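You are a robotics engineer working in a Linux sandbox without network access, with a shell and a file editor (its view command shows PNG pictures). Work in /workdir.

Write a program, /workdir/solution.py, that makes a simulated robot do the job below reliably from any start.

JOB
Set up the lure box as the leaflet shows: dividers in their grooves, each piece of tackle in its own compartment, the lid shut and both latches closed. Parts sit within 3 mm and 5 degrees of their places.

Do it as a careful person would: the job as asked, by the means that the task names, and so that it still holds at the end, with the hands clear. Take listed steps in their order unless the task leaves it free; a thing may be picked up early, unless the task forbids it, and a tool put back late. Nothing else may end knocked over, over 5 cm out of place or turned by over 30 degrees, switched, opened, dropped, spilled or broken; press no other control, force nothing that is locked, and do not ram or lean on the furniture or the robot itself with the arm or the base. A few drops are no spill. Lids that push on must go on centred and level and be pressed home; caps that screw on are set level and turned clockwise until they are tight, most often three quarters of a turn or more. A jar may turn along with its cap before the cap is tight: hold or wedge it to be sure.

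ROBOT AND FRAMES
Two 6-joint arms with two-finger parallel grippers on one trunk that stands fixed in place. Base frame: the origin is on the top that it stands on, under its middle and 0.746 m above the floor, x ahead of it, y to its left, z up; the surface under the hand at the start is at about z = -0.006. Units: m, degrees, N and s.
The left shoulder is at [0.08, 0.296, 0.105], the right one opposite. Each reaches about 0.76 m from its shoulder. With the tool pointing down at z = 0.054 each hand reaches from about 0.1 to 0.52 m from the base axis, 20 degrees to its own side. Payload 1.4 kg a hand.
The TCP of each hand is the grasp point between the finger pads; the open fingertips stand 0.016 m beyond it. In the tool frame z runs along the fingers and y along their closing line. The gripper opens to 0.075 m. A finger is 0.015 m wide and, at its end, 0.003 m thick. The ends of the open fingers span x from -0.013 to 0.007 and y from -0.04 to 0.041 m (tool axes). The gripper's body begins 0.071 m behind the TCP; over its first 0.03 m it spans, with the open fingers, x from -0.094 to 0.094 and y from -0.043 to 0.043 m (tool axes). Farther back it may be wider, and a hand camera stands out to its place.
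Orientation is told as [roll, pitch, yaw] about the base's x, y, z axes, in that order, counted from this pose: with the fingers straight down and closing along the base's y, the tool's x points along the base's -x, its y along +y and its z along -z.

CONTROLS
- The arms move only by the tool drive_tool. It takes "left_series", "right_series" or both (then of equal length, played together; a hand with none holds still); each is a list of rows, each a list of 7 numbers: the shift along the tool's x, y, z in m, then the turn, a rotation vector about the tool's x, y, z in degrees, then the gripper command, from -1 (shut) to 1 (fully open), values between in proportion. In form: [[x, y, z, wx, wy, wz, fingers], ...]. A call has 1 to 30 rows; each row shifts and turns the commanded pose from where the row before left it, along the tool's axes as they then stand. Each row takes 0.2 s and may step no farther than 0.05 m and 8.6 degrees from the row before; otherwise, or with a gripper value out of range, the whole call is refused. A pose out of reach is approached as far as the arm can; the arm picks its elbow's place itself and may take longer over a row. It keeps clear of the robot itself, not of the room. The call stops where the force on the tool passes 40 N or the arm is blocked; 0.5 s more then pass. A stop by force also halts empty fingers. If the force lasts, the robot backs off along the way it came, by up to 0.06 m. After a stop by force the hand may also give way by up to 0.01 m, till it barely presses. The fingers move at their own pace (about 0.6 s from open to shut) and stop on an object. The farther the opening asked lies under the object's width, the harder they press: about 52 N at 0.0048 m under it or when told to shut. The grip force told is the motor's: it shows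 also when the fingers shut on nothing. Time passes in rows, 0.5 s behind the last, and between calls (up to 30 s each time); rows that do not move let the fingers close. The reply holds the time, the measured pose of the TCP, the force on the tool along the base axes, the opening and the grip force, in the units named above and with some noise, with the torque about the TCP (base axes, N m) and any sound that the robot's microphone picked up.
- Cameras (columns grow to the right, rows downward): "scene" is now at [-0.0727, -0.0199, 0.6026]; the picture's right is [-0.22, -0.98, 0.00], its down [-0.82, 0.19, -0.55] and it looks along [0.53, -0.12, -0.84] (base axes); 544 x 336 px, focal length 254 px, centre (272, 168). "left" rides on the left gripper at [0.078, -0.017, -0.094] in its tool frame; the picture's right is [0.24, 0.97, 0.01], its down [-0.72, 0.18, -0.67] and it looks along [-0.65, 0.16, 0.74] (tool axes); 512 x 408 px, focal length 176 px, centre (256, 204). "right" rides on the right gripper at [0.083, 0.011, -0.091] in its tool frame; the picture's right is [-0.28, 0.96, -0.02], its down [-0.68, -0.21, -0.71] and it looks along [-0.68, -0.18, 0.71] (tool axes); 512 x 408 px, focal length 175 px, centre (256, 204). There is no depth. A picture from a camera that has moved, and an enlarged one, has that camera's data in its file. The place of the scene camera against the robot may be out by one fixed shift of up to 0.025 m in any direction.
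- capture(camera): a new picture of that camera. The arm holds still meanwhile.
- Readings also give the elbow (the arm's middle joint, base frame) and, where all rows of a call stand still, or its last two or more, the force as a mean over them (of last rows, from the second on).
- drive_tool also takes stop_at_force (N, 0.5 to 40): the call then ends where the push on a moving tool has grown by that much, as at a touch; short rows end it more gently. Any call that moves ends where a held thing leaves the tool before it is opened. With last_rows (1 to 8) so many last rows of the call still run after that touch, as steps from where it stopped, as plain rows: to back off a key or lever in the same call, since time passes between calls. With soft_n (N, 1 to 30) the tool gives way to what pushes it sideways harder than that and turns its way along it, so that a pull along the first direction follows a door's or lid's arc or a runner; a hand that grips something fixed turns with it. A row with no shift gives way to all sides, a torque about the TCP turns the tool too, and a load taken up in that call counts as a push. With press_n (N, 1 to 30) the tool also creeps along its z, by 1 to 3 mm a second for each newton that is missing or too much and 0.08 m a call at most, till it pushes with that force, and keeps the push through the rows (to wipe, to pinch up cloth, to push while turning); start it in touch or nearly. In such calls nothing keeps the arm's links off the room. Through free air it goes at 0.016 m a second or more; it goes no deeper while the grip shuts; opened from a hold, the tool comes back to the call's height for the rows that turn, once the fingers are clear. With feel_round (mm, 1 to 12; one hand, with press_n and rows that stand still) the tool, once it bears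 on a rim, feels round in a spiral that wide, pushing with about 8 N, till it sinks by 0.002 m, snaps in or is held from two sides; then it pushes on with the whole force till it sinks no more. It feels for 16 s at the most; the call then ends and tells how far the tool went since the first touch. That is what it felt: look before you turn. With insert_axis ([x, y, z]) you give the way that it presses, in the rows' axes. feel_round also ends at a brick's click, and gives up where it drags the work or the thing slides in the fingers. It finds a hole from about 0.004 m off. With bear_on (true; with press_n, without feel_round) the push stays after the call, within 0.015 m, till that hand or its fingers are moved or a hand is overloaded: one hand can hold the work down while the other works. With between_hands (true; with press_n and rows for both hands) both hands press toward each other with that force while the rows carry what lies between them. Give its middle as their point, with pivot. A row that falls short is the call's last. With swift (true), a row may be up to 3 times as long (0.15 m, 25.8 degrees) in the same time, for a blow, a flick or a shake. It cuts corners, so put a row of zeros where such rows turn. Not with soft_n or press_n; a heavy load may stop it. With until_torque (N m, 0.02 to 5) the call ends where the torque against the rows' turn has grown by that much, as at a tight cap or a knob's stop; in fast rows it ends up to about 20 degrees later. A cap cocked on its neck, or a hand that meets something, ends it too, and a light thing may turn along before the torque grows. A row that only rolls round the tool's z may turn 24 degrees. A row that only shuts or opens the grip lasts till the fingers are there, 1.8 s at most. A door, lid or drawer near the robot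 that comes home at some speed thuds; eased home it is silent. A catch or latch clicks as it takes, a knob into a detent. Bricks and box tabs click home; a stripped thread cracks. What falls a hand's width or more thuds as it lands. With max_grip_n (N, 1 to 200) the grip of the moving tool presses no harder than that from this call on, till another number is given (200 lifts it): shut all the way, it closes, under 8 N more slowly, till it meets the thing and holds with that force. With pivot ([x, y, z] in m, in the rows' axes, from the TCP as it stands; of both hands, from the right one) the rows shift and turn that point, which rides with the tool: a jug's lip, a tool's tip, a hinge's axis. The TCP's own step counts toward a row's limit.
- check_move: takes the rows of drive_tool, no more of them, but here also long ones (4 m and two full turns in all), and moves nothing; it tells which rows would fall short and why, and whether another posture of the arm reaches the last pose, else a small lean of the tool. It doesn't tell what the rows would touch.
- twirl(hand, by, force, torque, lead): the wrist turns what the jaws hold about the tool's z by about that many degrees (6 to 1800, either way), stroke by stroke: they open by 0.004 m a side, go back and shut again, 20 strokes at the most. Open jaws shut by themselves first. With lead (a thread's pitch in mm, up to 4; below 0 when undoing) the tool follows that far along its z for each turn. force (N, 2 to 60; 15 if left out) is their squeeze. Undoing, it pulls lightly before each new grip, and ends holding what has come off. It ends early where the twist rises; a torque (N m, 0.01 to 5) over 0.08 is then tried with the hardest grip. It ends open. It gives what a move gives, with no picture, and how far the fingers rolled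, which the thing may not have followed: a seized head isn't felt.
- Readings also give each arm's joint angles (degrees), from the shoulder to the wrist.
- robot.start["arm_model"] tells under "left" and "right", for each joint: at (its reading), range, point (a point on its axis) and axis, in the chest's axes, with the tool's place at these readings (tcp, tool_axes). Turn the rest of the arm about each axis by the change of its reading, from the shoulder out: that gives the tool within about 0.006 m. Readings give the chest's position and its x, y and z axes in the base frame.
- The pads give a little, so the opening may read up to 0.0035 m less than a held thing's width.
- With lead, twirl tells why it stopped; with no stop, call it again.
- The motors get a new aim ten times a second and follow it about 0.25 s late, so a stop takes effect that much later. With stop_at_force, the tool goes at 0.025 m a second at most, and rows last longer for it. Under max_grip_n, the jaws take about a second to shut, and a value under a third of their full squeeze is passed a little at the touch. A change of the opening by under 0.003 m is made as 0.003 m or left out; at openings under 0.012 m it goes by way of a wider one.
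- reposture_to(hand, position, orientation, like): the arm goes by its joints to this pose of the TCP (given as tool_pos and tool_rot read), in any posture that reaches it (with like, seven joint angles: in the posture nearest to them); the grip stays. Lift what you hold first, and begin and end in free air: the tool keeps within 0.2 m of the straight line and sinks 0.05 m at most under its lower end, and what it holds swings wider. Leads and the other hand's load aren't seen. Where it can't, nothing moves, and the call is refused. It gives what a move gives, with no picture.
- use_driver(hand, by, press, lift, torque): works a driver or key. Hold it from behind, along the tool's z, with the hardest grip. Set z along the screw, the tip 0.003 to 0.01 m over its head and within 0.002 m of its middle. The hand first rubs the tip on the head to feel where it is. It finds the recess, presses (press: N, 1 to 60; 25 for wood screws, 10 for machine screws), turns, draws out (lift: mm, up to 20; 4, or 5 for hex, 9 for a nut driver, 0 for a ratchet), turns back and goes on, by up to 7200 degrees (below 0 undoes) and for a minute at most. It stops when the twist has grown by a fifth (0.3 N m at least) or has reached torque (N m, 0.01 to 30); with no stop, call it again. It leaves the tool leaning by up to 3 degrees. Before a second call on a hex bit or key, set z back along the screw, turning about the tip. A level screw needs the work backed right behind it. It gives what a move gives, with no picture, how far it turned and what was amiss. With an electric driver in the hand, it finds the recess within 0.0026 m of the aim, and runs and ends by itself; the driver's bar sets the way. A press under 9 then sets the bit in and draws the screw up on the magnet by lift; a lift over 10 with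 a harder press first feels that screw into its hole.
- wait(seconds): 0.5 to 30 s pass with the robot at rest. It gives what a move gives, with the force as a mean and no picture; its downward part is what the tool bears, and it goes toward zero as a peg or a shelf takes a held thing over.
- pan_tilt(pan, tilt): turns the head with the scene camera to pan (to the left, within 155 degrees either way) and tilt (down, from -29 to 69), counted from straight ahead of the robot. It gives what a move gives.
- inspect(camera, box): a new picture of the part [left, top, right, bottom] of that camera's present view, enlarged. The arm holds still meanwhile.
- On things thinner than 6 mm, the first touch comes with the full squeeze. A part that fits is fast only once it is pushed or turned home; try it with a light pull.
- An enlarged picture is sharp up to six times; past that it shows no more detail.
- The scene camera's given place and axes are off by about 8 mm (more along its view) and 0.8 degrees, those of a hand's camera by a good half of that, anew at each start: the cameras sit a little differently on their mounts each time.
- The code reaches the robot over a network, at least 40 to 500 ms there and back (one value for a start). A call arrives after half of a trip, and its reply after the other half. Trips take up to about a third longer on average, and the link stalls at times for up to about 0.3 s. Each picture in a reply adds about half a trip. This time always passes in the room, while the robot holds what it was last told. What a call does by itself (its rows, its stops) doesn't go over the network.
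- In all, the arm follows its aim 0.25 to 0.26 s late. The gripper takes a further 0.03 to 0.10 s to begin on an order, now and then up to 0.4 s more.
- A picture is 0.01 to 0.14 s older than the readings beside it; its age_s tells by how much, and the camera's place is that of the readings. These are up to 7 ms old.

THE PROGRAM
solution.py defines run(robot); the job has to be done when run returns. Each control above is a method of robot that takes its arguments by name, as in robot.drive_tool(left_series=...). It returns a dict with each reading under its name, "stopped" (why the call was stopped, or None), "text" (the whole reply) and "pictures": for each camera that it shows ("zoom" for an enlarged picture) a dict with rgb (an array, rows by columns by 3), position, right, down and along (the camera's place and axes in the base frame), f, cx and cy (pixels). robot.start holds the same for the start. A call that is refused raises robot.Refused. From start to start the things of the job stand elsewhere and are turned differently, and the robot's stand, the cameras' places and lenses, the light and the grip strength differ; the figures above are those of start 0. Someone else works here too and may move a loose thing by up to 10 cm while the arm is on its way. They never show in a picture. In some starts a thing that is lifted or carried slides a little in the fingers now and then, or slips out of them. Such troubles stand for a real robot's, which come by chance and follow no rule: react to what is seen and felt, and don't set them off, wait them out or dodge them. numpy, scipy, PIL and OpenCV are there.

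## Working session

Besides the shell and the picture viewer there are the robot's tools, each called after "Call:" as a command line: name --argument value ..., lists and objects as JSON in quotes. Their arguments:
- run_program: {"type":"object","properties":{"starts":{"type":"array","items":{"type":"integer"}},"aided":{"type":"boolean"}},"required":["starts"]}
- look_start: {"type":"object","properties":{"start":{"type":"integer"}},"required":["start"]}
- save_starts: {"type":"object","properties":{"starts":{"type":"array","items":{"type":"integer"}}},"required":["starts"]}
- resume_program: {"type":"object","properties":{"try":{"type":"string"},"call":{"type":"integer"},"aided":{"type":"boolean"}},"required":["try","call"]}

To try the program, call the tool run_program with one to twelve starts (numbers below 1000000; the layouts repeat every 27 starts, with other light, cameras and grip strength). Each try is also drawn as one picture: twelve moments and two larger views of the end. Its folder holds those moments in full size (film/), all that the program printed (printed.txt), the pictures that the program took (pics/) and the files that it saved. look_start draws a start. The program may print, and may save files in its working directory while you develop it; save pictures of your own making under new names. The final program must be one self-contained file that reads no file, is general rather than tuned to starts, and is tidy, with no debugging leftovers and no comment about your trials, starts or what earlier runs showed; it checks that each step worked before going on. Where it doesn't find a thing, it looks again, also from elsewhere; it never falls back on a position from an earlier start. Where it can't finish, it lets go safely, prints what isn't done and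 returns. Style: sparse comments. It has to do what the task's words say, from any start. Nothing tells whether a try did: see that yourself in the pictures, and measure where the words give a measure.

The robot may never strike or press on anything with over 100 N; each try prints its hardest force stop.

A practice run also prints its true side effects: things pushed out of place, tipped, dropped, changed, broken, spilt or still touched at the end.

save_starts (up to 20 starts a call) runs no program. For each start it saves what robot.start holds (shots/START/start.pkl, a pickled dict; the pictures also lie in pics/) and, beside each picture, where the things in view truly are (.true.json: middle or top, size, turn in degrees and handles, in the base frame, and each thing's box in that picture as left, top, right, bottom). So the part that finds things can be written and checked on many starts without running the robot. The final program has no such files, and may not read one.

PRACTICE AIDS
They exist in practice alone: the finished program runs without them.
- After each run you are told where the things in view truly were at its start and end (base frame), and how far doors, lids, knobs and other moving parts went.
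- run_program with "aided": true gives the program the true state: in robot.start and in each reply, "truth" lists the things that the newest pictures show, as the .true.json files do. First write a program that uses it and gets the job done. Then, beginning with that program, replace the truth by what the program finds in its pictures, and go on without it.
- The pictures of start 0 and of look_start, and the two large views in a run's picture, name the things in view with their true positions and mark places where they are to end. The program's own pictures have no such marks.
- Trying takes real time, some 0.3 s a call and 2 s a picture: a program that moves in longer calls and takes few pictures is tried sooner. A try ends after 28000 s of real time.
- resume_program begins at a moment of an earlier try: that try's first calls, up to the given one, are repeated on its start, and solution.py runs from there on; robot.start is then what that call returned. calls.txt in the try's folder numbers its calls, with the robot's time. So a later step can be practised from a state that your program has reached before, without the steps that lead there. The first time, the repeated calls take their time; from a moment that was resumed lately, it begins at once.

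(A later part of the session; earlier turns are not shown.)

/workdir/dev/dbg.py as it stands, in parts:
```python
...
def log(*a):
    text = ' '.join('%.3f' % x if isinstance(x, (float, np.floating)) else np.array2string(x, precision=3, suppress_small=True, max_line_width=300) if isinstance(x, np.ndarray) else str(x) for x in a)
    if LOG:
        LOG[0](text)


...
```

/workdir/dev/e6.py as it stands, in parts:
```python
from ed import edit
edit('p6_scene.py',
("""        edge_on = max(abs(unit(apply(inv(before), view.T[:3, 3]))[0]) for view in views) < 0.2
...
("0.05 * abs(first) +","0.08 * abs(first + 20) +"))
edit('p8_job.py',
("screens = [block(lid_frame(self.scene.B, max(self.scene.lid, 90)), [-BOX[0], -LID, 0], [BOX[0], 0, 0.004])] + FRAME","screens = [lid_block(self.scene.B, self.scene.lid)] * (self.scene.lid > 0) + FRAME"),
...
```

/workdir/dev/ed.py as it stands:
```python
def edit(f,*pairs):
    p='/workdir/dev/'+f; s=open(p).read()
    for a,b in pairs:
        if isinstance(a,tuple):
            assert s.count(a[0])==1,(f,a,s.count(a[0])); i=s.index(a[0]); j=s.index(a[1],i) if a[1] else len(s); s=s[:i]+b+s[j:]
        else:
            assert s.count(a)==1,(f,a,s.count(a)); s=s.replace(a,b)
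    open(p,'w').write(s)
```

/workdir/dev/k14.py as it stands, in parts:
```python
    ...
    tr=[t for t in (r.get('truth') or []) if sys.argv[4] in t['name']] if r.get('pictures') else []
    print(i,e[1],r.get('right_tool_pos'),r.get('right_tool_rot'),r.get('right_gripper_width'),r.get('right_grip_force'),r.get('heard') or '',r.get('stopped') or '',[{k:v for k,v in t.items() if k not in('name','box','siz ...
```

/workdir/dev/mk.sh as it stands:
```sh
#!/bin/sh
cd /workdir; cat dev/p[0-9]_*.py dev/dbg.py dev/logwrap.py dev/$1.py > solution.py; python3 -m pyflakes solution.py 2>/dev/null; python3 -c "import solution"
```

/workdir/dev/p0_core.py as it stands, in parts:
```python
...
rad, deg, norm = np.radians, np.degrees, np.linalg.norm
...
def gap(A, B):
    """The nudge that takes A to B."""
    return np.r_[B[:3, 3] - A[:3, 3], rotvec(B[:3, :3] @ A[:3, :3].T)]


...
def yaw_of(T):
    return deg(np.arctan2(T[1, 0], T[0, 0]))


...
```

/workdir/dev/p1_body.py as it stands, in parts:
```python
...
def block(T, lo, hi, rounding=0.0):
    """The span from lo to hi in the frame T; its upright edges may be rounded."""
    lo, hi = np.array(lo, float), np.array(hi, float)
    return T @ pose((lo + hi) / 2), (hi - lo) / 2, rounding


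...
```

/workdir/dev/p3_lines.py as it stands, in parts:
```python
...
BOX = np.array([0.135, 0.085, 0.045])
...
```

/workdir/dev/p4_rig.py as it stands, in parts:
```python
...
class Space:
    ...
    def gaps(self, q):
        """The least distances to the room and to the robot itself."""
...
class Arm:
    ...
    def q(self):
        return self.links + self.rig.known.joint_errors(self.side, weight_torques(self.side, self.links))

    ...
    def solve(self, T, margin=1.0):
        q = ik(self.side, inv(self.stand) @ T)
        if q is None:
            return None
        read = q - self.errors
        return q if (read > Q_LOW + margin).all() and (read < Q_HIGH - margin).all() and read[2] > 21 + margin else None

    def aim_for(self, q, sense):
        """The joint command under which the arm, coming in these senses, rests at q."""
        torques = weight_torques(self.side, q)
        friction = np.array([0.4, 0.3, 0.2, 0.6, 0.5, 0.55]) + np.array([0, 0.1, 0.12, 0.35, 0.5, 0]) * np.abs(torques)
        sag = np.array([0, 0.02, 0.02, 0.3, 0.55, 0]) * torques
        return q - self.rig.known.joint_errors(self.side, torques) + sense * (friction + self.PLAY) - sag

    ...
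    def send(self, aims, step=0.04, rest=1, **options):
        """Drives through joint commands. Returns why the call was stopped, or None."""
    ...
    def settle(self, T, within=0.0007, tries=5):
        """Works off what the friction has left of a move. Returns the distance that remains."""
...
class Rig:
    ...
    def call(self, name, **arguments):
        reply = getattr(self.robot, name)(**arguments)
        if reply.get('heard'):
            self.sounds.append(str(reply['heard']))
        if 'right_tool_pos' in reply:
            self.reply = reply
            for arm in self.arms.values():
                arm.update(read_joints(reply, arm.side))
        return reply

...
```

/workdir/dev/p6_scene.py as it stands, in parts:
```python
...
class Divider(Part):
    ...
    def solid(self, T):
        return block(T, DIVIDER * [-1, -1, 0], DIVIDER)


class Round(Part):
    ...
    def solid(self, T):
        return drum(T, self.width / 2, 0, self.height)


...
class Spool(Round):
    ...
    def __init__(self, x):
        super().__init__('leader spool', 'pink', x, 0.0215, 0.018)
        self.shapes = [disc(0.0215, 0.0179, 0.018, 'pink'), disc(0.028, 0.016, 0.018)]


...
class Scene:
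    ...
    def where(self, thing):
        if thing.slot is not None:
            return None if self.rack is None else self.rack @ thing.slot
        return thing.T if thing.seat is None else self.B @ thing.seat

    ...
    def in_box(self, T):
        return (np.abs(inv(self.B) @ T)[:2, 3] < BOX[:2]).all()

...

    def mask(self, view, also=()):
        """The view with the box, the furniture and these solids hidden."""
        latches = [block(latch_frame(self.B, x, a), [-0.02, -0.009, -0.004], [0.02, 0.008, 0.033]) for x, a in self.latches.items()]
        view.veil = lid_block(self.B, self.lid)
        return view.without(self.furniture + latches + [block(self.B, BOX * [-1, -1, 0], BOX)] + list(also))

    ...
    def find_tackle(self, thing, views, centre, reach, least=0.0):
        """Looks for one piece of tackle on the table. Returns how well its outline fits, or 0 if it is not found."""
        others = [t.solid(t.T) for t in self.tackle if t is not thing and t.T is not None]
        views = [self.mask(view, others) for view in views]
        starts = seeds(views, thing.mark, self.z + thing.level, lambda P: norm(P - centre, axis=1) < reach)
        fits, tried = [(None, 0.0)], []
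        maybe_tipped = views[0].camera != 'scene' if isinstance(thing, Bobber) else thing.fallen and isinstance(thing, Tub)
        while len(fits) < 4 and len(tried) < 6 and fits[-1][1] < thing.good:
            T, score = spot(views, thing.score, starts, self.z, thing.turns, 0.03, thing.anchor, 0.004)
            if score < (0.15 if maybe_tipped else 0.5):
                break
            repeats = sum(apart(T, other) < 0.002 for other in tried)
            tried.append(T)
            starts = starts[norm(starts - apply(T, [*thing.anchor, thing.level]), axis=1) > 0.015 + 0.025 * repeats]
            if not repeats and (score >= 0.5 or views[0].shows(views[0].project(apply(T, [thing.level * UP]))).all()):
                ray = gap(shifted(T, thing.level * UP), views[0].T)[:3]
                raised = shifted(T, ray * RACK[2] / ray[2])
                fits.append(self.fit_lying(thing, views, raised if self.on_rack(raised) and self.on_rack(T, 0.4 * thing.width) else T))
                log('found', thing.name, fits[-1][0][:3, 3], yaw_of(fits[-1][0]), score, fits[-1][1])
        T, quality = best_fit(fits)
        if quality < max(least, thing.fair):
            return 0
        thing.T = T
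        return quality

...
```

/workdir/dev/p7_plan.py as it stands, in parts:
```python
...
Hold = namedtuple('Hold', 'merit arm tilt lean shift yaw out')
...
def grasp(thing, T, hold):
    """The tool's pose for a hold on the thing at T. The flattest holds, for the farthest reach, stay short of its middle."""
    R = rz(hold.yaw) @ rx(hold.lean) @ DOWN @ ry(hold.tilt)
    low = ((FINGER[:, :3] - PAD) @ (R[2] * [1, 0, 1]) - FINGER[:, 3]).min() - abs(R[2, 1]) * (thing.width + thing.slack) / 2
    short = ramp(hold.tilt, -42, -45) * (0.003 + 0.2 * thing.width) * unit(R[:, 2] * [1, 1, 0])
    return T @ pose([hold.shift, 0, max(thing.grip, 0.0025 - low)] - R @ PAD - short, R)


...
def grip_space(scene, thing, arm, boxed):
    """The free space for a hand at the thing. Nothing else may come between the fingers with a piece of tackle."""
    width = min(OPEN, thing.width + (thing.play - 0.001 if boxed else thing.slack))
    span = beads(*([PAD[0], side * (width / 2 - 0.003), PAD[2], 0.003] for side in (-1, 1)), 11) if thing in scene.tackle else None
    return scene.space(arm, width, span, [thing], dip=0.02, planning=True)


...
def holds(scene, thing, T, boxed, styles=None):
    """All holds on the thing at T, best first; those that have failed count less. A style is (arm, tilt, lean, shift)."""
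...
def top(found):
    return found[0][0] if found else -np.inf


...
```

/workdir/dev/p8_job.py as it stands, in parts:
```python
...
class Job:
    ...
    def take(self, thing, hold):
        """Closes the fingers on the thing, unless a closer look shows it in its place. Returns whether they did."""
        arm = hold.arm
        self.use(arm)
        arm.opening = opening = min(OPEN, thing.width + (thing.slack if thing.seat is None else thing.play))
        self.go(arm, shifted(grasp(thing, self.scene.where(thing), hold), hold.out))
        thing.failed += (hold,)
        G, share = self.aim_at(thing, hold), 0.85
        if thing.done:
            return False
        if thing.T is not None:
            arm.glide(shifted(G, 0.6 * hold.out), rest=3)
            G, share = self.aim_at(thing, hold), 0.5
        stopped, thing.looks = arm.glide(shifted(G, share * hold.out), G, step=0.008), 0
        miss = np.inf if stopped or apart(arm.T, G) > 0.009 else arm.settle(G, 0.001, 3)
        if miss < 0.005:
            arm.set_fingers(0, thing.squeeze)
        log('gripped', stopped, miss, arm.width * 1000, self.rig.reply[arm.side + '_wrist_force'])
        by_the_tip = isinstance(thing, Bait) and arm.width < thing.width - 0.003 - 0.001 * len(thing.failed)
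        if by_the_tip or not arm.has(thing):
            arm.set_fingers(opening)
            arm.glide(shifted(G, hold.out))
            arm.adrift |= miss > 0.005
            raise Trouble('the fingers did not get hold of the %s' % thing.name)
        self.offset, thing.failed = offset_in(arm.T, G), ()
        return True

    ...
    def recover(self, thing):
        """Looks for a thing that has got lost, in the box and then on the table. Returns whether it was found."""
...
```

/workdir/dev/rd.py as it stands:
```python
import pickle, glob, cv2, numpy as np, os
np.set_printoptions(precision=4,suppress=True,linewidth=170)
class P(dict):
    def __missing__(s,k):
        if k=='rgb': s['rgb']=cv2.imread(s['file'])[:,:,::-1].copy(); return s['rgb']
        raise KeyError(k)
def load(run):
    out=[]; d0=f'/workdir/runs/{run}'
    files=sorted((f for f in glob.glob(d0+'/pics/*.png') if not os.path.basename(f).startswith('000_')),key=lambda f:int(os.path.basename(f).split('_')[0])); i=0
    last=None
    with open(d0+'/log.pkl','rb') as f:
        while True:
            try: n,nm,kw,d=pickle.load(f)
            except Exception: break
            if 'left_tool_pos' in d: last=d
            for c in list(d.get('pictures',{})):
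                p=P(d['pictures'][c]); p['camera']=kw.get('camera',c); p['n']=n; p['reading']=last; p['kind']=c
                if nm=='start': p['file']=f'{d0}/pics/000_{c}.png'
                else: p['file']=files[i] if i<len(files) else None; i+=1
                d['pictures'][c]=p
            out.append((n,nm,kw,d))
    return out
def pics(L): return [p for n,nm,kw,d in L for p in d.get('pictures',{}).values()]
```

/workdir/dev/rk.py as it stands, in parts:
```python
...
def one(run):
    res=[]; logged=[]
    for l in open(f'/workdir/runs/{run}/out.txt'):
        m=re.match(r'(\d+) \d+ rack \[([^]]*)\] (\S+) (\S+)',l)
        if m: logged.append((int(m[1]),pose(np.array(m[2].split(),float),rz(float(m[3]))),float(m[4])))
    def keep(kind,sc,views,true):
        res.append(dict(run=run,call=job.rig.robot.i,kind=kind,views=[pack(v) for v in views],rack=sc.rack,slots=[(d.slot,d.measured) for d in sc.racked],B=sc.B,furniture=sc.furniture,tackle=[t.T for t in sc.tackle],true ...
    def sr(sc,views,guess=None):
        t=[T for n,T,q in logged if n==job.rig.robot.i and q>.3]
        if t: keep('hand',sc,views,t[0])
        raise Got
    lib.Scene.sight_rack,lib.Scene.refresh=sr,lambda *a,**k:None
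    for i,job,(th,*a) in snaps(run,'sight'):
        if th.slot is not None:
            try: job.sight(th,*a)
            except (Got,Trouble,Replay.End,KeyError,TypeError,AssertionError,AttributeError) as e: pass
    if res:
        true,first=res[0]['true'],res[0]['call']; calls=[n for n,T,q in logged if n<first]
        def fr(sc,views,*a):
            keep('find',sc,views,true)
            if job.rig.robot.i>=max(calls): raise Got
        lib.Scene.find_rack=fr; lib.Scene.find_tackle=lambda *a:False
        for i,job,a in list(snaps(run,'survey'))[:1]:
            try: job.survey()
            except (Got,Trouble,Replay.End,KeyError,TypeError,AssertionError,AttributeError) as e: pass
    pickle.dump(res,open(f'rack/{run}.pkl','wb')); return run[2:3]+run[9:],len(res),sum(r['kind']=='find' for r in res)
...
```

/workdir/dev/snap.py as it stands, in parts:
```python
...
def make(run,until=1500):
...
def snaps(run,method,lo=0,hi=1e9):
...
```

```bash
cd /workdir && cat > dev/t2.py <<'EOF'
import sys,glob,re,os
from rd import *
import numpy as np
for run,n in [('042_start422',461),('056_start449',500),('059_start476',518),('042_start425',419),('056_start452',429),('059_start479',401),('066_start506',389)]:
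    L=load(run); lines=open(f'/workdir/runs/{run}/out.txt').read().split('\n')
    f=[l for l in lines if 'found leader' in l][0]
    print(run,re.sub(' +',' ',f)[24:55])
    print('   ',' '.join('%s/%.0f'%((np.array(L[k][3]['right_tool_pos'])*1000).round().astype(int)[[0,2]],L[k][3]['right_gripper_width']*1000) for k in range(n-4,n+2) if 'right_tool_pos' in L[k][3]))
    for l in lines:
        w=l.split()
        if w and w[0].isdigit() and n-12<int(w[0])<n+8 and w[2] in('take','held'): print('   ',re.sub(' +',' ',l)[8:].replace('leader spool ','')[:90])
EOF
python3 dev/t2.py; grep -n "STIFFNESS\|def glide" -A1 dev/p4_rig.py | head; sed -n '/def glide/,/def settle/p' dev/p4_rig.py; grep -n "^FINGER\|^TIP\|^Q_LOW\|^Q_HIGH\|^ARM_BASE" -A2 dev/p*.py | cut -c1-200
```

```text
042_start422  [ 0.724 -0.367 -0.004] 0.000 1
    [704   9]/71 [706   9]/71 [704  10]/71 [704   9]/53 [704   9]/53 [682  54]/53
    take -1.019 right (-45, 0, 0, 345) 1.112 moved [-0.3 -3.4 2.1 0. 0. 0. ] est-truth [ 0.7 -
    take -1.019 right (-45, 0, 0, 345) -0.773 moved [ 1.6 2.6 -1.8 0. 0. 0. ] est-truth [0.5 0
    held 0.507 [-0.1 -0.2 2.1 -0. 0. 0. ] est-truth [ 1.1 -0. 0.4] yaw 0.0 tilt 0
056_start449  [ 0.721 -0.372 -0.002] 0.000 0
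    [705  12]/70 [704  13]/70 [704  13]/53 [704  13]/53 [682  57]/53
    take -0.946 right (-45, 0, 0, 345) -0.902 moved [-0.5 -4.3 0. 0. 0. 0. ] 
    take -0.946 right (-45, 0, 0, 345) -0.873 moved [1.5 3.1 0.1 0. 0. 0. ] 
    held 0.491 [-1.9 -0.9 1.7 -0. 0. 0. ] 
059_start476  [ 0.723 -0.368 -0.004] 0.000 0
    [705   8]/70 [705  10]/70 [702   8]/70 [701   7]/51 [701   7]/51 [681  53]/51
    take -0.707 right (-45, 0, 0, 345) -0.908 moved [-0.2 -3.3 -0.2 0. 0. 0. ] 
    take -0.707 right (-45, 0, 0, 345) -0.881 moved [1. 3. 0.1 0. 0. 0. ] 
    held 0.605 [-0.6 -0.1 1.4 0. -0. -0. ] 
042_start425  [ 0.717 -0.367 -0.004] 0.000 0
    [703  20]/69 [699  13]/69 [699   8]/69 [700   8]/54 [700   8]/54 [675  53]/54
    take 2.491 right (-43.5, 0, 0, 0) 4.803 moved [-1. -4.1 2.3 0. 0. 0. ] est-truth [ 1.1 -1.
    take 2.491 right (-43.5, 0, 0, 0) 7.148 moved [-2.2 4.1 1.4 0. 0. 0. ] est-truth [-2.9 0.8
    held 0.498 [-1.9 0.8 2. -0. -0. 0. ] est-truth [ 1.2 -0.2 1. ] yaw 0.0 tilt 0
056_start452  [ 0.717 -0.365 -0.003] 0.000 0
    [704  10]/70 [704  10]/70 [699  13]/70 [696  12]/53 [696  12]/53 [680  57]/53
    take 2.737 right (-43.5, 0, 0, 0) 3.471 moved [ 0.8 -3.1 1.3 0. 0. 0. ] 
    take 2.737 right (-43.5, 0, 0, 0) 5.383 moved [-1. 2.9 1.6 0. 0. 0. ] 
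    held 0.442 [-2.1 2.4 3.6 -0. 0. -0. ] 
059_start479  [ 0.717 -0.364 -0.001] 0.000 0
    [699  12]/70 [702  24]/70 [698  12]/70 [698  12]/54 [698  12]/54 [677  61]/54
    take 2.414 right (-43.5, 0, 0, 0) 5.235 moved [-0.7 -4.8 3. 0. 0. 0. ] 
    take 2.414 right (-43.5, 0, 0, 0) 7.617 moved [-2. 3.9 1.6 0. 0. 0. ] 
    held 0.694 [-1. 0.5 -1.2 3.2 5.5 0. ] 
066_start506  [ 0.717 -0.371 -0.001] 0.000 0
    [699  15]/70 [700  18]/70 [699  13]/70 [698  16]/70 [697  28]/0 [697  27]/70
    take 1.878 right (-43.5, 0, 0, 0) 3.038 moved [-1.7 -4. 4.1 0. 0. 0. ] 
    take 1.878 right (-43.5, 0, 0, 0) 7.989 moved [-2. 3.8 1. 0. 0. 0. ] 
189:    STIFFNESS = rad([80, 80, 80, 10, 10, 10])
190-    adrift, trail = False, []  #D
--
317:    def glide(self, *poses, step=0.01, start=None, **options):
318-        """Moves along straight lines through these poses, as far as they are in reach."""
--
348:        return deg(jacobian(self.side, q)).T @ np.r_[force, np.cross(fk(self.side, q)[:3, :3] @ point, force)] / self.STIFFNESS
349-
--
355:        self.sense = np.where(np.abs(give * self.STIFFNESS) > 1, np.sign(give), 0.0)
    def glide(self, *poses, step=0.01, start=None, **options):
        """Moves along straight lines through these poses, as far as they are in reach."""
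        way = []
        for A, B in zip((self.T if start is None else start,) + poses, poses):
            move = gap(A, B)
            n = int(max(norm(move[:3]) / 0.008, deg(norm(move[3:])) / 3)) + 1
            way += [self.solve(nudged(A, move * k / n), -3.0) for k in range(1, n + 1)]
        return self.follow(list(itertools.takewhile(lambda q: q is not None, way)), step, **options)

    def settle(self, T, within=0.0007, tries=5):
dev/p0_core.py:94:ARM_BASE = {'left': np.array([0.06, 0.3, 0.105]), 'right': np.array([0.06, -0.3, 0.105])}
dev/p0_core.py-95-SHOULDER, UPPER, FORE, FORE_BEND, WRIST = 0.02, 0.26403, 0.25225, 13.75, 0.074
dev/p0_core.py-96-FLANGE = np.array([0.044, 0.0, 0.1663])
dev/p0_core.py:97:Q_LOW = np.array([-148.0, -88, 2, -88, -88, -118])
dev/p0_core.py:98:Q_HIGH = np.array([148.0, 118, 175, 88, 88, 118])
dev/p0_core.py-99-
dev/p0_core.py-100-
--
dev/p1_body.py:70:FINGER = finger_balls()
dev/p1_body.py-71-HEEL = beads([-0.088, 0.012, -0.069, 0.012], [0.002, 0.012, -0.069, 0.012], 6)
dev/p1_body.py-72-PALM = np.array([[x, y, -0.086, 0.018] for x in (-0.081, -0.056, -0.032, -0.007) for y in (-0.029, 0, 0.029)])
```

```bash
cd /workdir/dev && cat > t3.py <<'EOF'
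from snap import *
if not os.path.exists('/workdir/runs/066_start506/snaps.pkl'): make('066_start506',404)
for i,job,a in snaps('066_start506','stow',360,400):
    th=a[0]; sc=job.scene; arm=job.arms['right']; print(i,th.name,th.T[:3,3].round(4),sc.z)
    sp=grip_space(sc,th,arm,False)
    for tilt in (-36,-42,-43.5,-45,-48):
        for yaw in (345,0):
            G=grasp(th,th.T,Hold(0,arm,tilt,0,0,yaw,None)); q=arm.solve(G,2)
            print('  ',tilt,yaw,None if q is None else (q.round(),(np.array(sp.gaps(q))*1000).round(1)))
for T,h,r in sc.furniture: print(T[:3,3].round(3),yaw_of(T),h.round(3))
EOF
timeout 560 python3 t3.py; sed -n '/^class Space/,/def route/p' p1_body.py p4_rig.py
```

```text
066_start506 404 404 116
369 leader spool [ 0.7166 -0.3714 -0.0008] -0.0005628075668665166
   -36 345 None
   -36 0 None
   -42 345 None
   -42 0 None
   -43.5 345 None
   -43.5 0 (array([-7., 73., 24., 41., -5., -5.]), array([ 4.5, 50. ]))
   -45 345 (array([-4., 65., 40., 31.,  8.,  8.]), array([ 0.7, 50. ]))
   -45 0 (array([-7., 64., 42., 30., -5., -5.]), array([ 0.7, 50. ]))
   -48 345 (array([-4., 61., 50., 22.,  8.,  8.]), array([-7.,  0.]))
   -48 0 (array([-7., 60., 51., 22., -5., -5.]), array([-7.,  0.]))
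391 leader spool [ 0.713  -0.3715  0.0044] -0.0005628075668665166
   -36 345 None
   -36 0 None
   -42 345 None
   -42 0 None
   -43.5 345 (array([-4., 71., 27., 40.,  7.,  8.]), array([ 9.7, 50. ]))
   -43.5 0 (array([-7., 70., 29., 39., -5., -5.]), array([ 9.7, 50. ]))
   -45 345 (array([-4., 63., 43., 31.,  8.,  8.]), array([ 5.8, 50. ]))
   -45 0 (array([-7., 63., 44., 30., -5., -5.]), array([ 5.8, 50. ]))
   -48 345 (array([-4., 59., 52., 22.,  8.,  8.]), array([-1.9, 50. ]))
   -48 0 (array([-7., 59., 53., 21., -5., -5.]), array([-1.9, 50. ]))
399 leader spool [ 0.7373 -0.3693 -0.0006] -0.0005628075668665166
   -36 345 None
   -36 0 None
   -42 345 None
   -42 0 None
   -43.5 345 None
   -43.5 0 None
   -45 345 None
   -45 0 None
   -48 345 (array([-3., 71., 31., 32.,  9.,  8.]), array([-6.8,  0. ]))
   -48 0 (array([-6., 69., 33., 30., -5., -4.]), array([-6.8,  0. ]))
[0.851 0.672 0.992] -37.34627777288453 [2.  0.5 1. ]
[ 0.871 -0.204  0.122] -38.96178865755355 [0.223 0.007 0.154]
[ 0.91  -0.155  0.067] -38.96178865755355 [0.218 0.055 0.075]
class Space:
    """Where one arm is free to be, with its fingers opened to width and a load (balls in the tool's frame).

    Fingers and load may come nearer to the table, at the height floor, by dip.
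    """

    frame, travel = Solids(FRAME), np.array([0.01, 0.01, 0.008, 0.005, 0.004, 0.0025])

    def __init__(self, arm, blocks, floor, width, load=None, dip=0.0):
        self.side, self.stand, self.errors, self.shunned, self.solids = arm.side, arm.stand, arm.errors, arm.shunned, Solids(blocks)
        parts = hand_parts(arm.side, width)
        tips = np.vstack(parts[:2] + ([] if load is None else [load]))
        self.hand = np.vstack([tips] + parts[2:4] + [p + [0, 0, 0, 0.002] for p in parts[4:]])
        self.floor = floor - dip * (np.arange(len(self.hand) + 3) < len(tips))

    def gaps(self, q):
        """The least distances to the room and to the robot itself."""
        T, (wrist, forearm, upper) = link_parts(self.side, q, self.stand)
        hand = np.vstack([moved(T, self.hand), wrist + [0, 0, 0, 0.005]])
        room = min((hand[:, 2] - hand[:, 3] - self.floor).min(), self.solids.clearance(hand))
        if room < -0.003:
            return room, 0.0
        own = min(1.5 * guard_gap(self.side, q - self.errors) + 0.002, self.frame.clearance(hand))
        for far in [norm((q - shunned) * self.travel) for shunned in self.shunned]:
            own = min(own - 0.003 * (far < 0.04), 0.4 * far - 0.004)
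        return min(room, self.solids.clearance(np.vstack([forearm, upper[1:]])) - 0.005), own

    def clearance(self, q):
        room, own = self.gaps(q)
        return min(room, own - 0.004)

    def passes(self, a, b, need):
        """Whether the straight way between two joint settings keeps need(q) clear."""
        length, s = np.abs(b - a) @ self.travel + 1e-9, 0.0
        while s < length:
            q = a + (b - a) * s / length
            room = self.clearance(q)
            if room < need(q):
                return False
            s += max(0.008, room)
        return True

    def route(self, a, b, margin, trail=()):
```

```bash
cd /workdir && cat > dev/t2.py <<'EOF'
import sys,glob,re,os
from rd import *
import numpy as np
tot=0
for d in sorted(glob.glob('/workdir/runs/*/log.pkl')):
    run=d.split('/')[-2]
    if run[:3]<'040': continue
    L=[e for e in load(run)]
    for side in('left','right'):
        D=[(k,e[3]) for k,e in enumerate(L) if e[1]=='drive_tool' and side+'_tool_pos' in e[3]]
        for (_,p),(_,a),(k,b) in zip(D,D[1:],D[2:]):
            rows=L[k][2].get(side+'_series')
            if rows is None or np.abs(np.array(rows)[:,:6]).max()>0: continue
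            tot+=1; P,A,B=[np.array(x[side+'_tool_pos'])*1000 for x in(p,a,b)]
            if np.linalg.norm(B-A)>3.5 and L[k][2].get('max_grip_n')!=45:
                print(run,k,side[0],A.round(),'prev',(A-P).round(),'now',(B-A).round(),'w %.0f>%.0f'%(a[side+'_gripper_width']*1000,b[side+'_gripper_width']*1000),'q3 %.0f'%a[side+'_joint angles'][3])
print(tot)
EOF
python3 dev/t2.py | sed 's/ \+/ /g; s/\. / /g; s/\.\]/]/g; s/\[ /[/g' > /tmp/o.txt; wc -l /tmp/o.txt; awk '$NF<62 || NF==1' /tmp/o.txt | tail -40
```

```text
172 /tmp/o.txt
046_start432 318 r [699 -247 18] prev [2 -2 4] now [5 1 9] w 44>30 q3 36
046_start432 376 r [622 -257 27] prev [1 0 -1] now [3 0 2] w 46>30 q3 55
046_start434 510 l [346 -118 28] prev [0 0 0] now [-2 3 -1] w 18>26 q3 58
046_start436 159 r [378 95 90] prev [-74 477 13] now [-4 -2 1] w 2>2 q3 48
049_start437 526 r [290 144 22] prev [1 1 -2] now [1 0 -6] w 63>55 q3 58
049_start437 720 r [291 142 69] prev [-125 494 7] now [-3 -0 1] w 55>55 q3 27
049_start437 774 r [277 129 23] prev [1 0 -1] now [3 4 -1] w 63>55 q3 52
049_start440 474 r [640 -325 24] prev [-0 0 -3] now [-1 0 -4] w 69>54 q3 48
049_start441 196 r [620 -350 46] prev [0 -1 0] now [2 -1 3] w 23>2 q3 45
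049_start441 550 r [491 125 30] prev [7 16 -51] now [-0 -0 -5] w 29>45 q3 46
049_start442 327 r [578 -476 15] prev [2 -9 -29] now [-1 -0 -4] w 45>29 q3 46
049_start444 458 l [199 -161 28] prev [1 0 -2] now [0 1 -4] w 46>31 q3 58
056_start437 595 l [371 -229 17] prev [0 -0 0] now [3 -6 4] w 70>54 q3 29
056_start449 314 r [622 -214 24] prev [7 6 -26] now [-1 1 -8] w 46>31 q3 48
056_start452 428 r [699 -363 13] prev [-5 1 3] now [-3 1 -2] w 70>53 q3 29
056_start452 624 r [509 -162 17] prev [-0 -0 -1] now [-1 -1 -4] w 18>26 q3 57
057_start433 830 r [272 216 30] prev [-0 -2 2] now [0 -1 6] w 33>13 q3 49
057_start454 447 r [355 -682 29] prev [1 -0 7] now [0 -1 4] w 46>30 q3 60
057_start458 467 r [544 -404 27] prev [0 0 0] now [3 -1 4] w 46>30 q3 61
057_start458 500 r [634 -524 70] prev [778 62 -249] now [3 2 2] w 70>70 q3 29
057_start459 352 r [698 -247 26] prev [-0 -1 3] now [2 -1 12] w 46>8 q3 36
058_start469 532 r [208 213 20] prev [0 1 2] now [1 7 9] w 33>17 q3 43
059_start464 832 l [105 -105 74] prev [-189 -225 -20] now [3 4 0] w 33>33 q3 57
059_start464 355 r [705 -148 18] prev [0 0 2] now [-4 -1 -2] w 45>28 q3 38
059_start464 450 r [334 75 34] prev [-0 1 1] now [2 4 4] w 30>38 q3 60
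059_start471 183 r [564 -174 46] prev [-0 0 2] now [1 0 4] w 23>2 q3 48
059_start473 326 r [644 -324 27] prev [2 0 2] now [3 0 3] w 46>30 q3 60
059_start474 493 r [352 84 18] prev [6 -3 -30] now [-0 -1 -5] w 33>17 q3 54
059_start476 397 r [627 -306 12] prev [0 0 0] now [-1 0 -3] w 45>29 q3 42
059_start479 444 r [471 -231 32] prev [-0 0 -0] now [-1 1 -3] w 54>63 q3 56
060_start472 169 r [15 -843 44] prev [-1 1 0] now [-1 -1 6] w 23>2 q3 44
060_start472 503 r [324 -808 34] prev [-5 4 -8] now [-1 2 -4] w 46>31 q3 52
060_start481 453 r [361 -682 27] prev [2 -2 5] now [0 -0 4] w 44>30 q3 59
060_start481 579 r [410 29 24] prev [1 1 2] now [2 2 5] w 70>54 q3 50
061_start491 542 r [287 142 20] prev [-0 -0 -0] now [-2 0 -5] w 64>55 q3 60
061_start496 261 r [579 -472 22] prev [1 2 0] now [2 -1 3] w 45>30 q3 42
062_start498 753 r [511 -149 15] prev [0 1 -1] now [3 2 0] w 59>67 q3 55
066_start504 245 r [572 -271 16] prev [1 0 0] now [-2 0 -3] w 45>30 q3 61
066_start506 389 r [698 -364 16] prev [-0 -0 3] now [-1 -2 12] w 70>0 q3 30
9663
```

```bash
cd /workdir && sed -n '/^class Arm/,/def glide/p;/def give/,/def set_fingers/p' dev/p4_rig.py; awk '{for(i=1;i<=NF;i++) if($i=="w") {split($(i+1),a,">"); if(a[2]<a[1]-3) print}}' /tmp/o.txt | wc -l
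```

```text
class Arm:
    """One arm. Poses and joint angles are true ones; the errors of the readings and the friction are made up for."""

    PLAY = np.array([0.18, 0.05, 0.0, 0.03, 0.08, 0.05])
    STIFFNESS = rad([80, 80, 80, 10, 10, 10])
    adrift, trail = False, []  #D

    def __init__(self, rig, side):
        self.rig, self.side = rig, side
        self.command = read_pose(rig.reply, side)
        self.read = read_joints(rig.reply, side)
        self.aim, self.links, self.sense = self.read.copy(), self.read.copy(), np.zeros(6)
        self.opening, self.calibrated, self.adrift, self.refused, self.shunned, self.trail = OPEN, False, False, None, [], []
        self.parked = np.array([-125.0, 0, 65, 75, 0, 0] if side == 'right' else [self.read[0], *RAISED])
        self.update(self.read)

    def update(self, read):
        self.read, self.width = read, self.rig.reply[self.side + '_gripper_width']
        self.links = np.clip(self.links, read - self.PLAY, read + self.PLAY)

    @property
    def q(self):
        return self.links + self.rig.known.joint_errors(self.side, weight_torques(self.side, self.links))

    @property
    def errors(self):
        return self.rig.known.joint_errors(self.side, np.array([0, 8, 5.5, 0.1, 0, 0]))

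    @property
    def stand(self):
        return self.rig.known.stand(self.side)

    @property
    def T(self):
        return self.tool(self.q)

    @property
    def other(self):
        return self.rig.arms['left' if self.side == 'right' else 'right']

    def tool(self, q):
        return self.stand @ fk(self.side, q)

    def parts(self, q=None):
        T, links = link_parts(self.side, self.q if q is None else q, self.stand)
        return [moved(T, part) for part in hand_parts(self.side, self.width)] + links

    def solve(self, T, margin=1.0):
        q = ik(self.side, inv(self.stand) @ T)
        if q is None:
            return None
        read = q - self.errors
        return q if (read > Q_LOW + margin).all() and (read < Q_HIGH - margin).all() and read[2] > 21 + margin else None

    def aim_for(self, q, sense):
        """The joint command under which the arm, coming in these senses, rests at q."""
        torques = weight_torques(self.side, q)
        friction = np.array([0.4, 0.3, 0.2, 0.6, 0.5, 0.55]) + np.array([0, 0.1, 0.12, 0.35, 0.5, 0]) * np.abs(torques)
        sag = np.array([0, 0.02, 0.02, 0.3, 0.55, 0]) * torques
        return q - self.rig.known.joint_errors(self.side, torques) + sense * (friction + self.PLAY) - sag

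    def rows(self, poses):
        """Rows for these poses, rounded as the robot rounds them, and the commands before and after each."""
        rows, commands = [], [self.command]
        for T in poses:
            D = inv(commands[-1]) @ T
            shift, turn = D[:3, 3].round(4), deg(rotvec(D[:3, :3])).round(2)
            rows.append(np.r_[shift, turn, 2 * self.opening / OPEN - 1].tolist())
            commands.append(commands[-1] @ pose(shift, rot(rad(turn))))
        return {self.side + '_series': rows}, commands

    def send(self, aims, step=0.04, rest=1, **options):
        """Drives through joint commands. Returns why the call was stopped, or None."""
        last, before = self.aim, fk(self.side, self.aim) if aims else self.command
        poses = between(self.command, before, int(apart(self.command, before) / 0.004 + 1.9))[1:]
        visited = [last] * len(poses)
        for aim in aims:
            aim = np.clip(aim, np.maximum(Q_LOW + 0.1, [-180, -180, 18, -180, -180, -180]), Q_HIGH - 0.1)
            for n in range(1, 400):
                part = [fk(self.side, q) for q in np.linspace(last, aim, n + 1)[1:]]
                moves = np.array([gap(A, B) for A, B in zip([before] + part, part)])
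                if norm(moves[:, :3], axis=1).max() < step and deg(norm(moves[:, 3:], axis=1)).max() < min(8.3, step * 300):
                    break
            poses, visited = poses + part, visited + list(np.linspace(last, aim, n + 1)[1:])
            last, before = aim, part[-1]
        space = Space(self, [around(part) for part in self.other.parts()], -1.0, OPEN)
        guard = min([guard_gap(self.side, q) for q in visited], default=1)
        tight = guard < 0.025 or any(space.gaps(q)[0] < 0.044 for q in visited[::-2])
        poses, visited = poses + [before] * rest, visited + [last] * rest
        for first in range(0, len(poses), 30):
            rows, commands = self.rows(poses[first:first + 30])
            short = tight and re.search(r'fall short: rows? (\d+)', self.rig.call('check_move', **rows)['text'])
            if short:
                log('BARRED', self.rig.robot.last_text[:200])
                self.refused = visited[first + int(short.group(1)) - 1]
                return BARRED
            reply = self.rig.call('drive_tool', **rows, **options)
            short = re.search(r'arm can: rows? (\d+).*?short by ([\d.]+) m and ([\d.]+)', reply['text'])
            self.adrift |= bool(short or reply['stopped'] or guard < 0.004)
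            if reply['stopped']:
                self.command, self.aim, self.sense = read_pose(reply, self.side), self.read.copy(), np.zeros(6)
                return reply['stopped']
            if short:
                log('SHORT', short.group(0))
                A, B = commands[int(short.group(1)) - 1:][:2]
                left = (float(short.group(2)) + 0.1 * rad(float(short.group(3)))) / (norm(gap(A, B).reshape(2, 3), axis=1) @ [1, 0.1] + 1e-6)
                self.command, self.aim, self.sense = nudged(A, gap(A, B) * max(0, 1 - left)), self.read.copy(), np.zeros(6)
                self.refused = visited[first + int(short.group(1)) - 1]
                return BARRED
            self.command, self.aim = commands[-1], visited[first + len(commands) - 2]
        return None

    def anchor(self):
        """Rows count from the robot's last command. This sets it anew, where rows may have been cut short."""
        turn = Rotation.from_matrix(self.command[:3, :3] @ DOWN.T).as_euler('xyz', degrees=True).round(1)
        self.command, self.adrift = pose(self.command[:3, 3].round(4), rz(turn[2]) @ ry(turn[1]) @ rx(turn[0]) @ DOWN), False
        self.rig.call('reposture_to', hand=self.side, position=self.command[:3, 3].tolist(), orientation=turn.tolist(),
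                      like=self.rig.reply[self.side + '_joint angles'])

    def follow(self, way, step=0.04, **options):
        aims, last = [], self.q
        passed = np.vstack([last] + [np.linspace(a, b, 40) for a, b in zip([last] + way, way)])
        for q in way:
            going = np.abs(q - last) > 0.06
            self.sense = np.where(going, np.sign(q - last), self.sense)
            last = np.where(going, q, last)
            aims.append(self.aim_for(q, self.sense))
        stopped = self.send(aims, step, **options)
        if stopped == BARRED:
            self.shunned.append(passed[np.argmin(norm((passed - self.refused) * Space.travel, axis=1))])
        return stopped

    def glide(self, *poses, step=0.01, start=None, **options):
    def give(self, q, point, force):
        """By how much the joints yield when a point of the tool pushes with this force."""
        return deg(jacobian(self.side, q)).T @ np.r_[force, np.cross(fk(self.side, q)[:3, :3] @ point, force)] / self.STIFFNESS

    def press(self, T, point, force):
        """Stays at T while a point of the tool pushes with this force. The soft joints are loaded so that it does not skid."""
        q = self.solve(T, -5)
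        q = self.q if q is None else q
        give = self.give(q, point, force)
        self.sense = np.where(np.abs(give * self.STIFFNESS) > 1, np.sign(give), 0.0)
        aim = self.aim_for(q, self.sense)
        stopped = self.send([aim, aim + give], 0.004, rest=3)
        if stopped == BARRED:
            self.shunned.append(q)
        return stopped

    def set_fingers(self, opening, force=None):
63
```

```bash
cd /workdir/dev && cat > e1.py <<'EOF'
from ed import edit
edit('p4_rig.py',
("    def give(self, q, point, force):",'''    def rest_at(self, T):
        """Settles at T and eases the aim off, so that the friction holds the joints both ways. Returns the distance that remains."""
        for _ in range(2):
            settled = self.settle(T, 0.001, 3)
            lead, self.sense = self.aim_for(self.q, self.sense) - self.aim_for(self.q, 0), np.zeros(6)
            self.send([self.aim - 0.7 * lead])
            miss = norm(gap(self.T, T)[:3])
            log('rest', settled * 1000, miss * 1000)
            if miss < settled + 0.002:
                break
        return miss

    def give(self, q, point, force):'''))
edit('p8_job.py',("else arm.settle(G, 0.001, 3)","else arm.rest_at(G)"))
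edit('p6_scene.py',
('''    def mask(self, view, also=()):
        """The view with the box, the furniture and these solids hidden."""
''','''    def mask(self, view, also=(), inset=0.0):
        """The view with the box (less an inset), the furniture and these solids hidden."""
'''),
("[block(self.B, BOX * [-1, -1, 0], BOX)] + list(also))","[block(self.B, (inset - BOX) * [1, 1, 0], BOX - inset)] + list(also))"),
("""        others = [t.solid(t.T) for t in self.tackle if t is not thing and t.T is not None]
        views = [self.mask(view, others) for view in views]
""","""        others = [t.solid(self.where(t)) for t in self.tackle if t is not thing and self.where(t) is not None]
        views = [self.mask(view, others, 0.012 * thing.fallen) for view in views]
"""),
("""        if quality < max(least, thing.fair):
            return 0
""","""        if quality < max(least, thing.fair) or self.in_box(T):
            return 0
"""))
EOF
python3 e1.py; grep -n "def without" -A12 p2_see.py; cat > t3.py <<'EOF'
from snap import *
if not os.path.exists('/workdir/runs/066_start500/snaps.pkl'): make('066_start500',340)
lib.log=lambda *a: print(*[np.round(x,3) if isinstance(x,(float,np.ndarray)) else x for x in a]) if a[0] in('toppled','found') else 0
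for i,job,a in snaps('066_start500','recover',300,400):
    try: print(job.recover(*a))
    except BaseException as e: print(type(e).__name__,e)
    th=a[0]; print(th.T, th.T is not None and top(holds(job.scene,th,th.T,False)))
EOF
timeout 570 python3 t3.py 2>&1 | tail -20
```

```text
78:    def without(self, solids):
79-        view = copy.copy(self)
80-        view.hidden = self.hidden.copy()
81-        for solid in solids:
82-            view.hide(corners(solid))
83-        return view
84-
85-
86-STAR = unit([[i, j, k] for i in (-1, 0, 1) for j in (-1, 0, 1) for k in (-1, 0, 1) if i or j or k])
87-
88-
89-def behind(P, eye, blocks):
90-    """Which points have one of the blocks between them and the eye."""
066_start500 340 340 108
toppled 0.116 [ 0.346 -0.184  0.019] -149.852 0.0 0.0
toppled 0.093 [ 0.346 -0.184  0.019] -147.49 0.0 0.0
toppled 0.412 [ 0.453 -0.253  0.015] 104.661 0.581 0.0
found swivel tub [ 0.458 -0.271  0.005] 105.676 0.243 0.412
End call 480: logged check_move, asked pan_tilt
[[-0.1266 -0.9673 -0.2197  0.4579]
 [ 0.451  -0.2534  0.8558 -0.2706]
 [-0.8835  0.0092  0.4684  0.0047]
 [ 0.      0.      0.      1.    ]] -inf
```

```bash
cd /workdir && sh dev/mk.sh r10
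```

```text
(no output)
```

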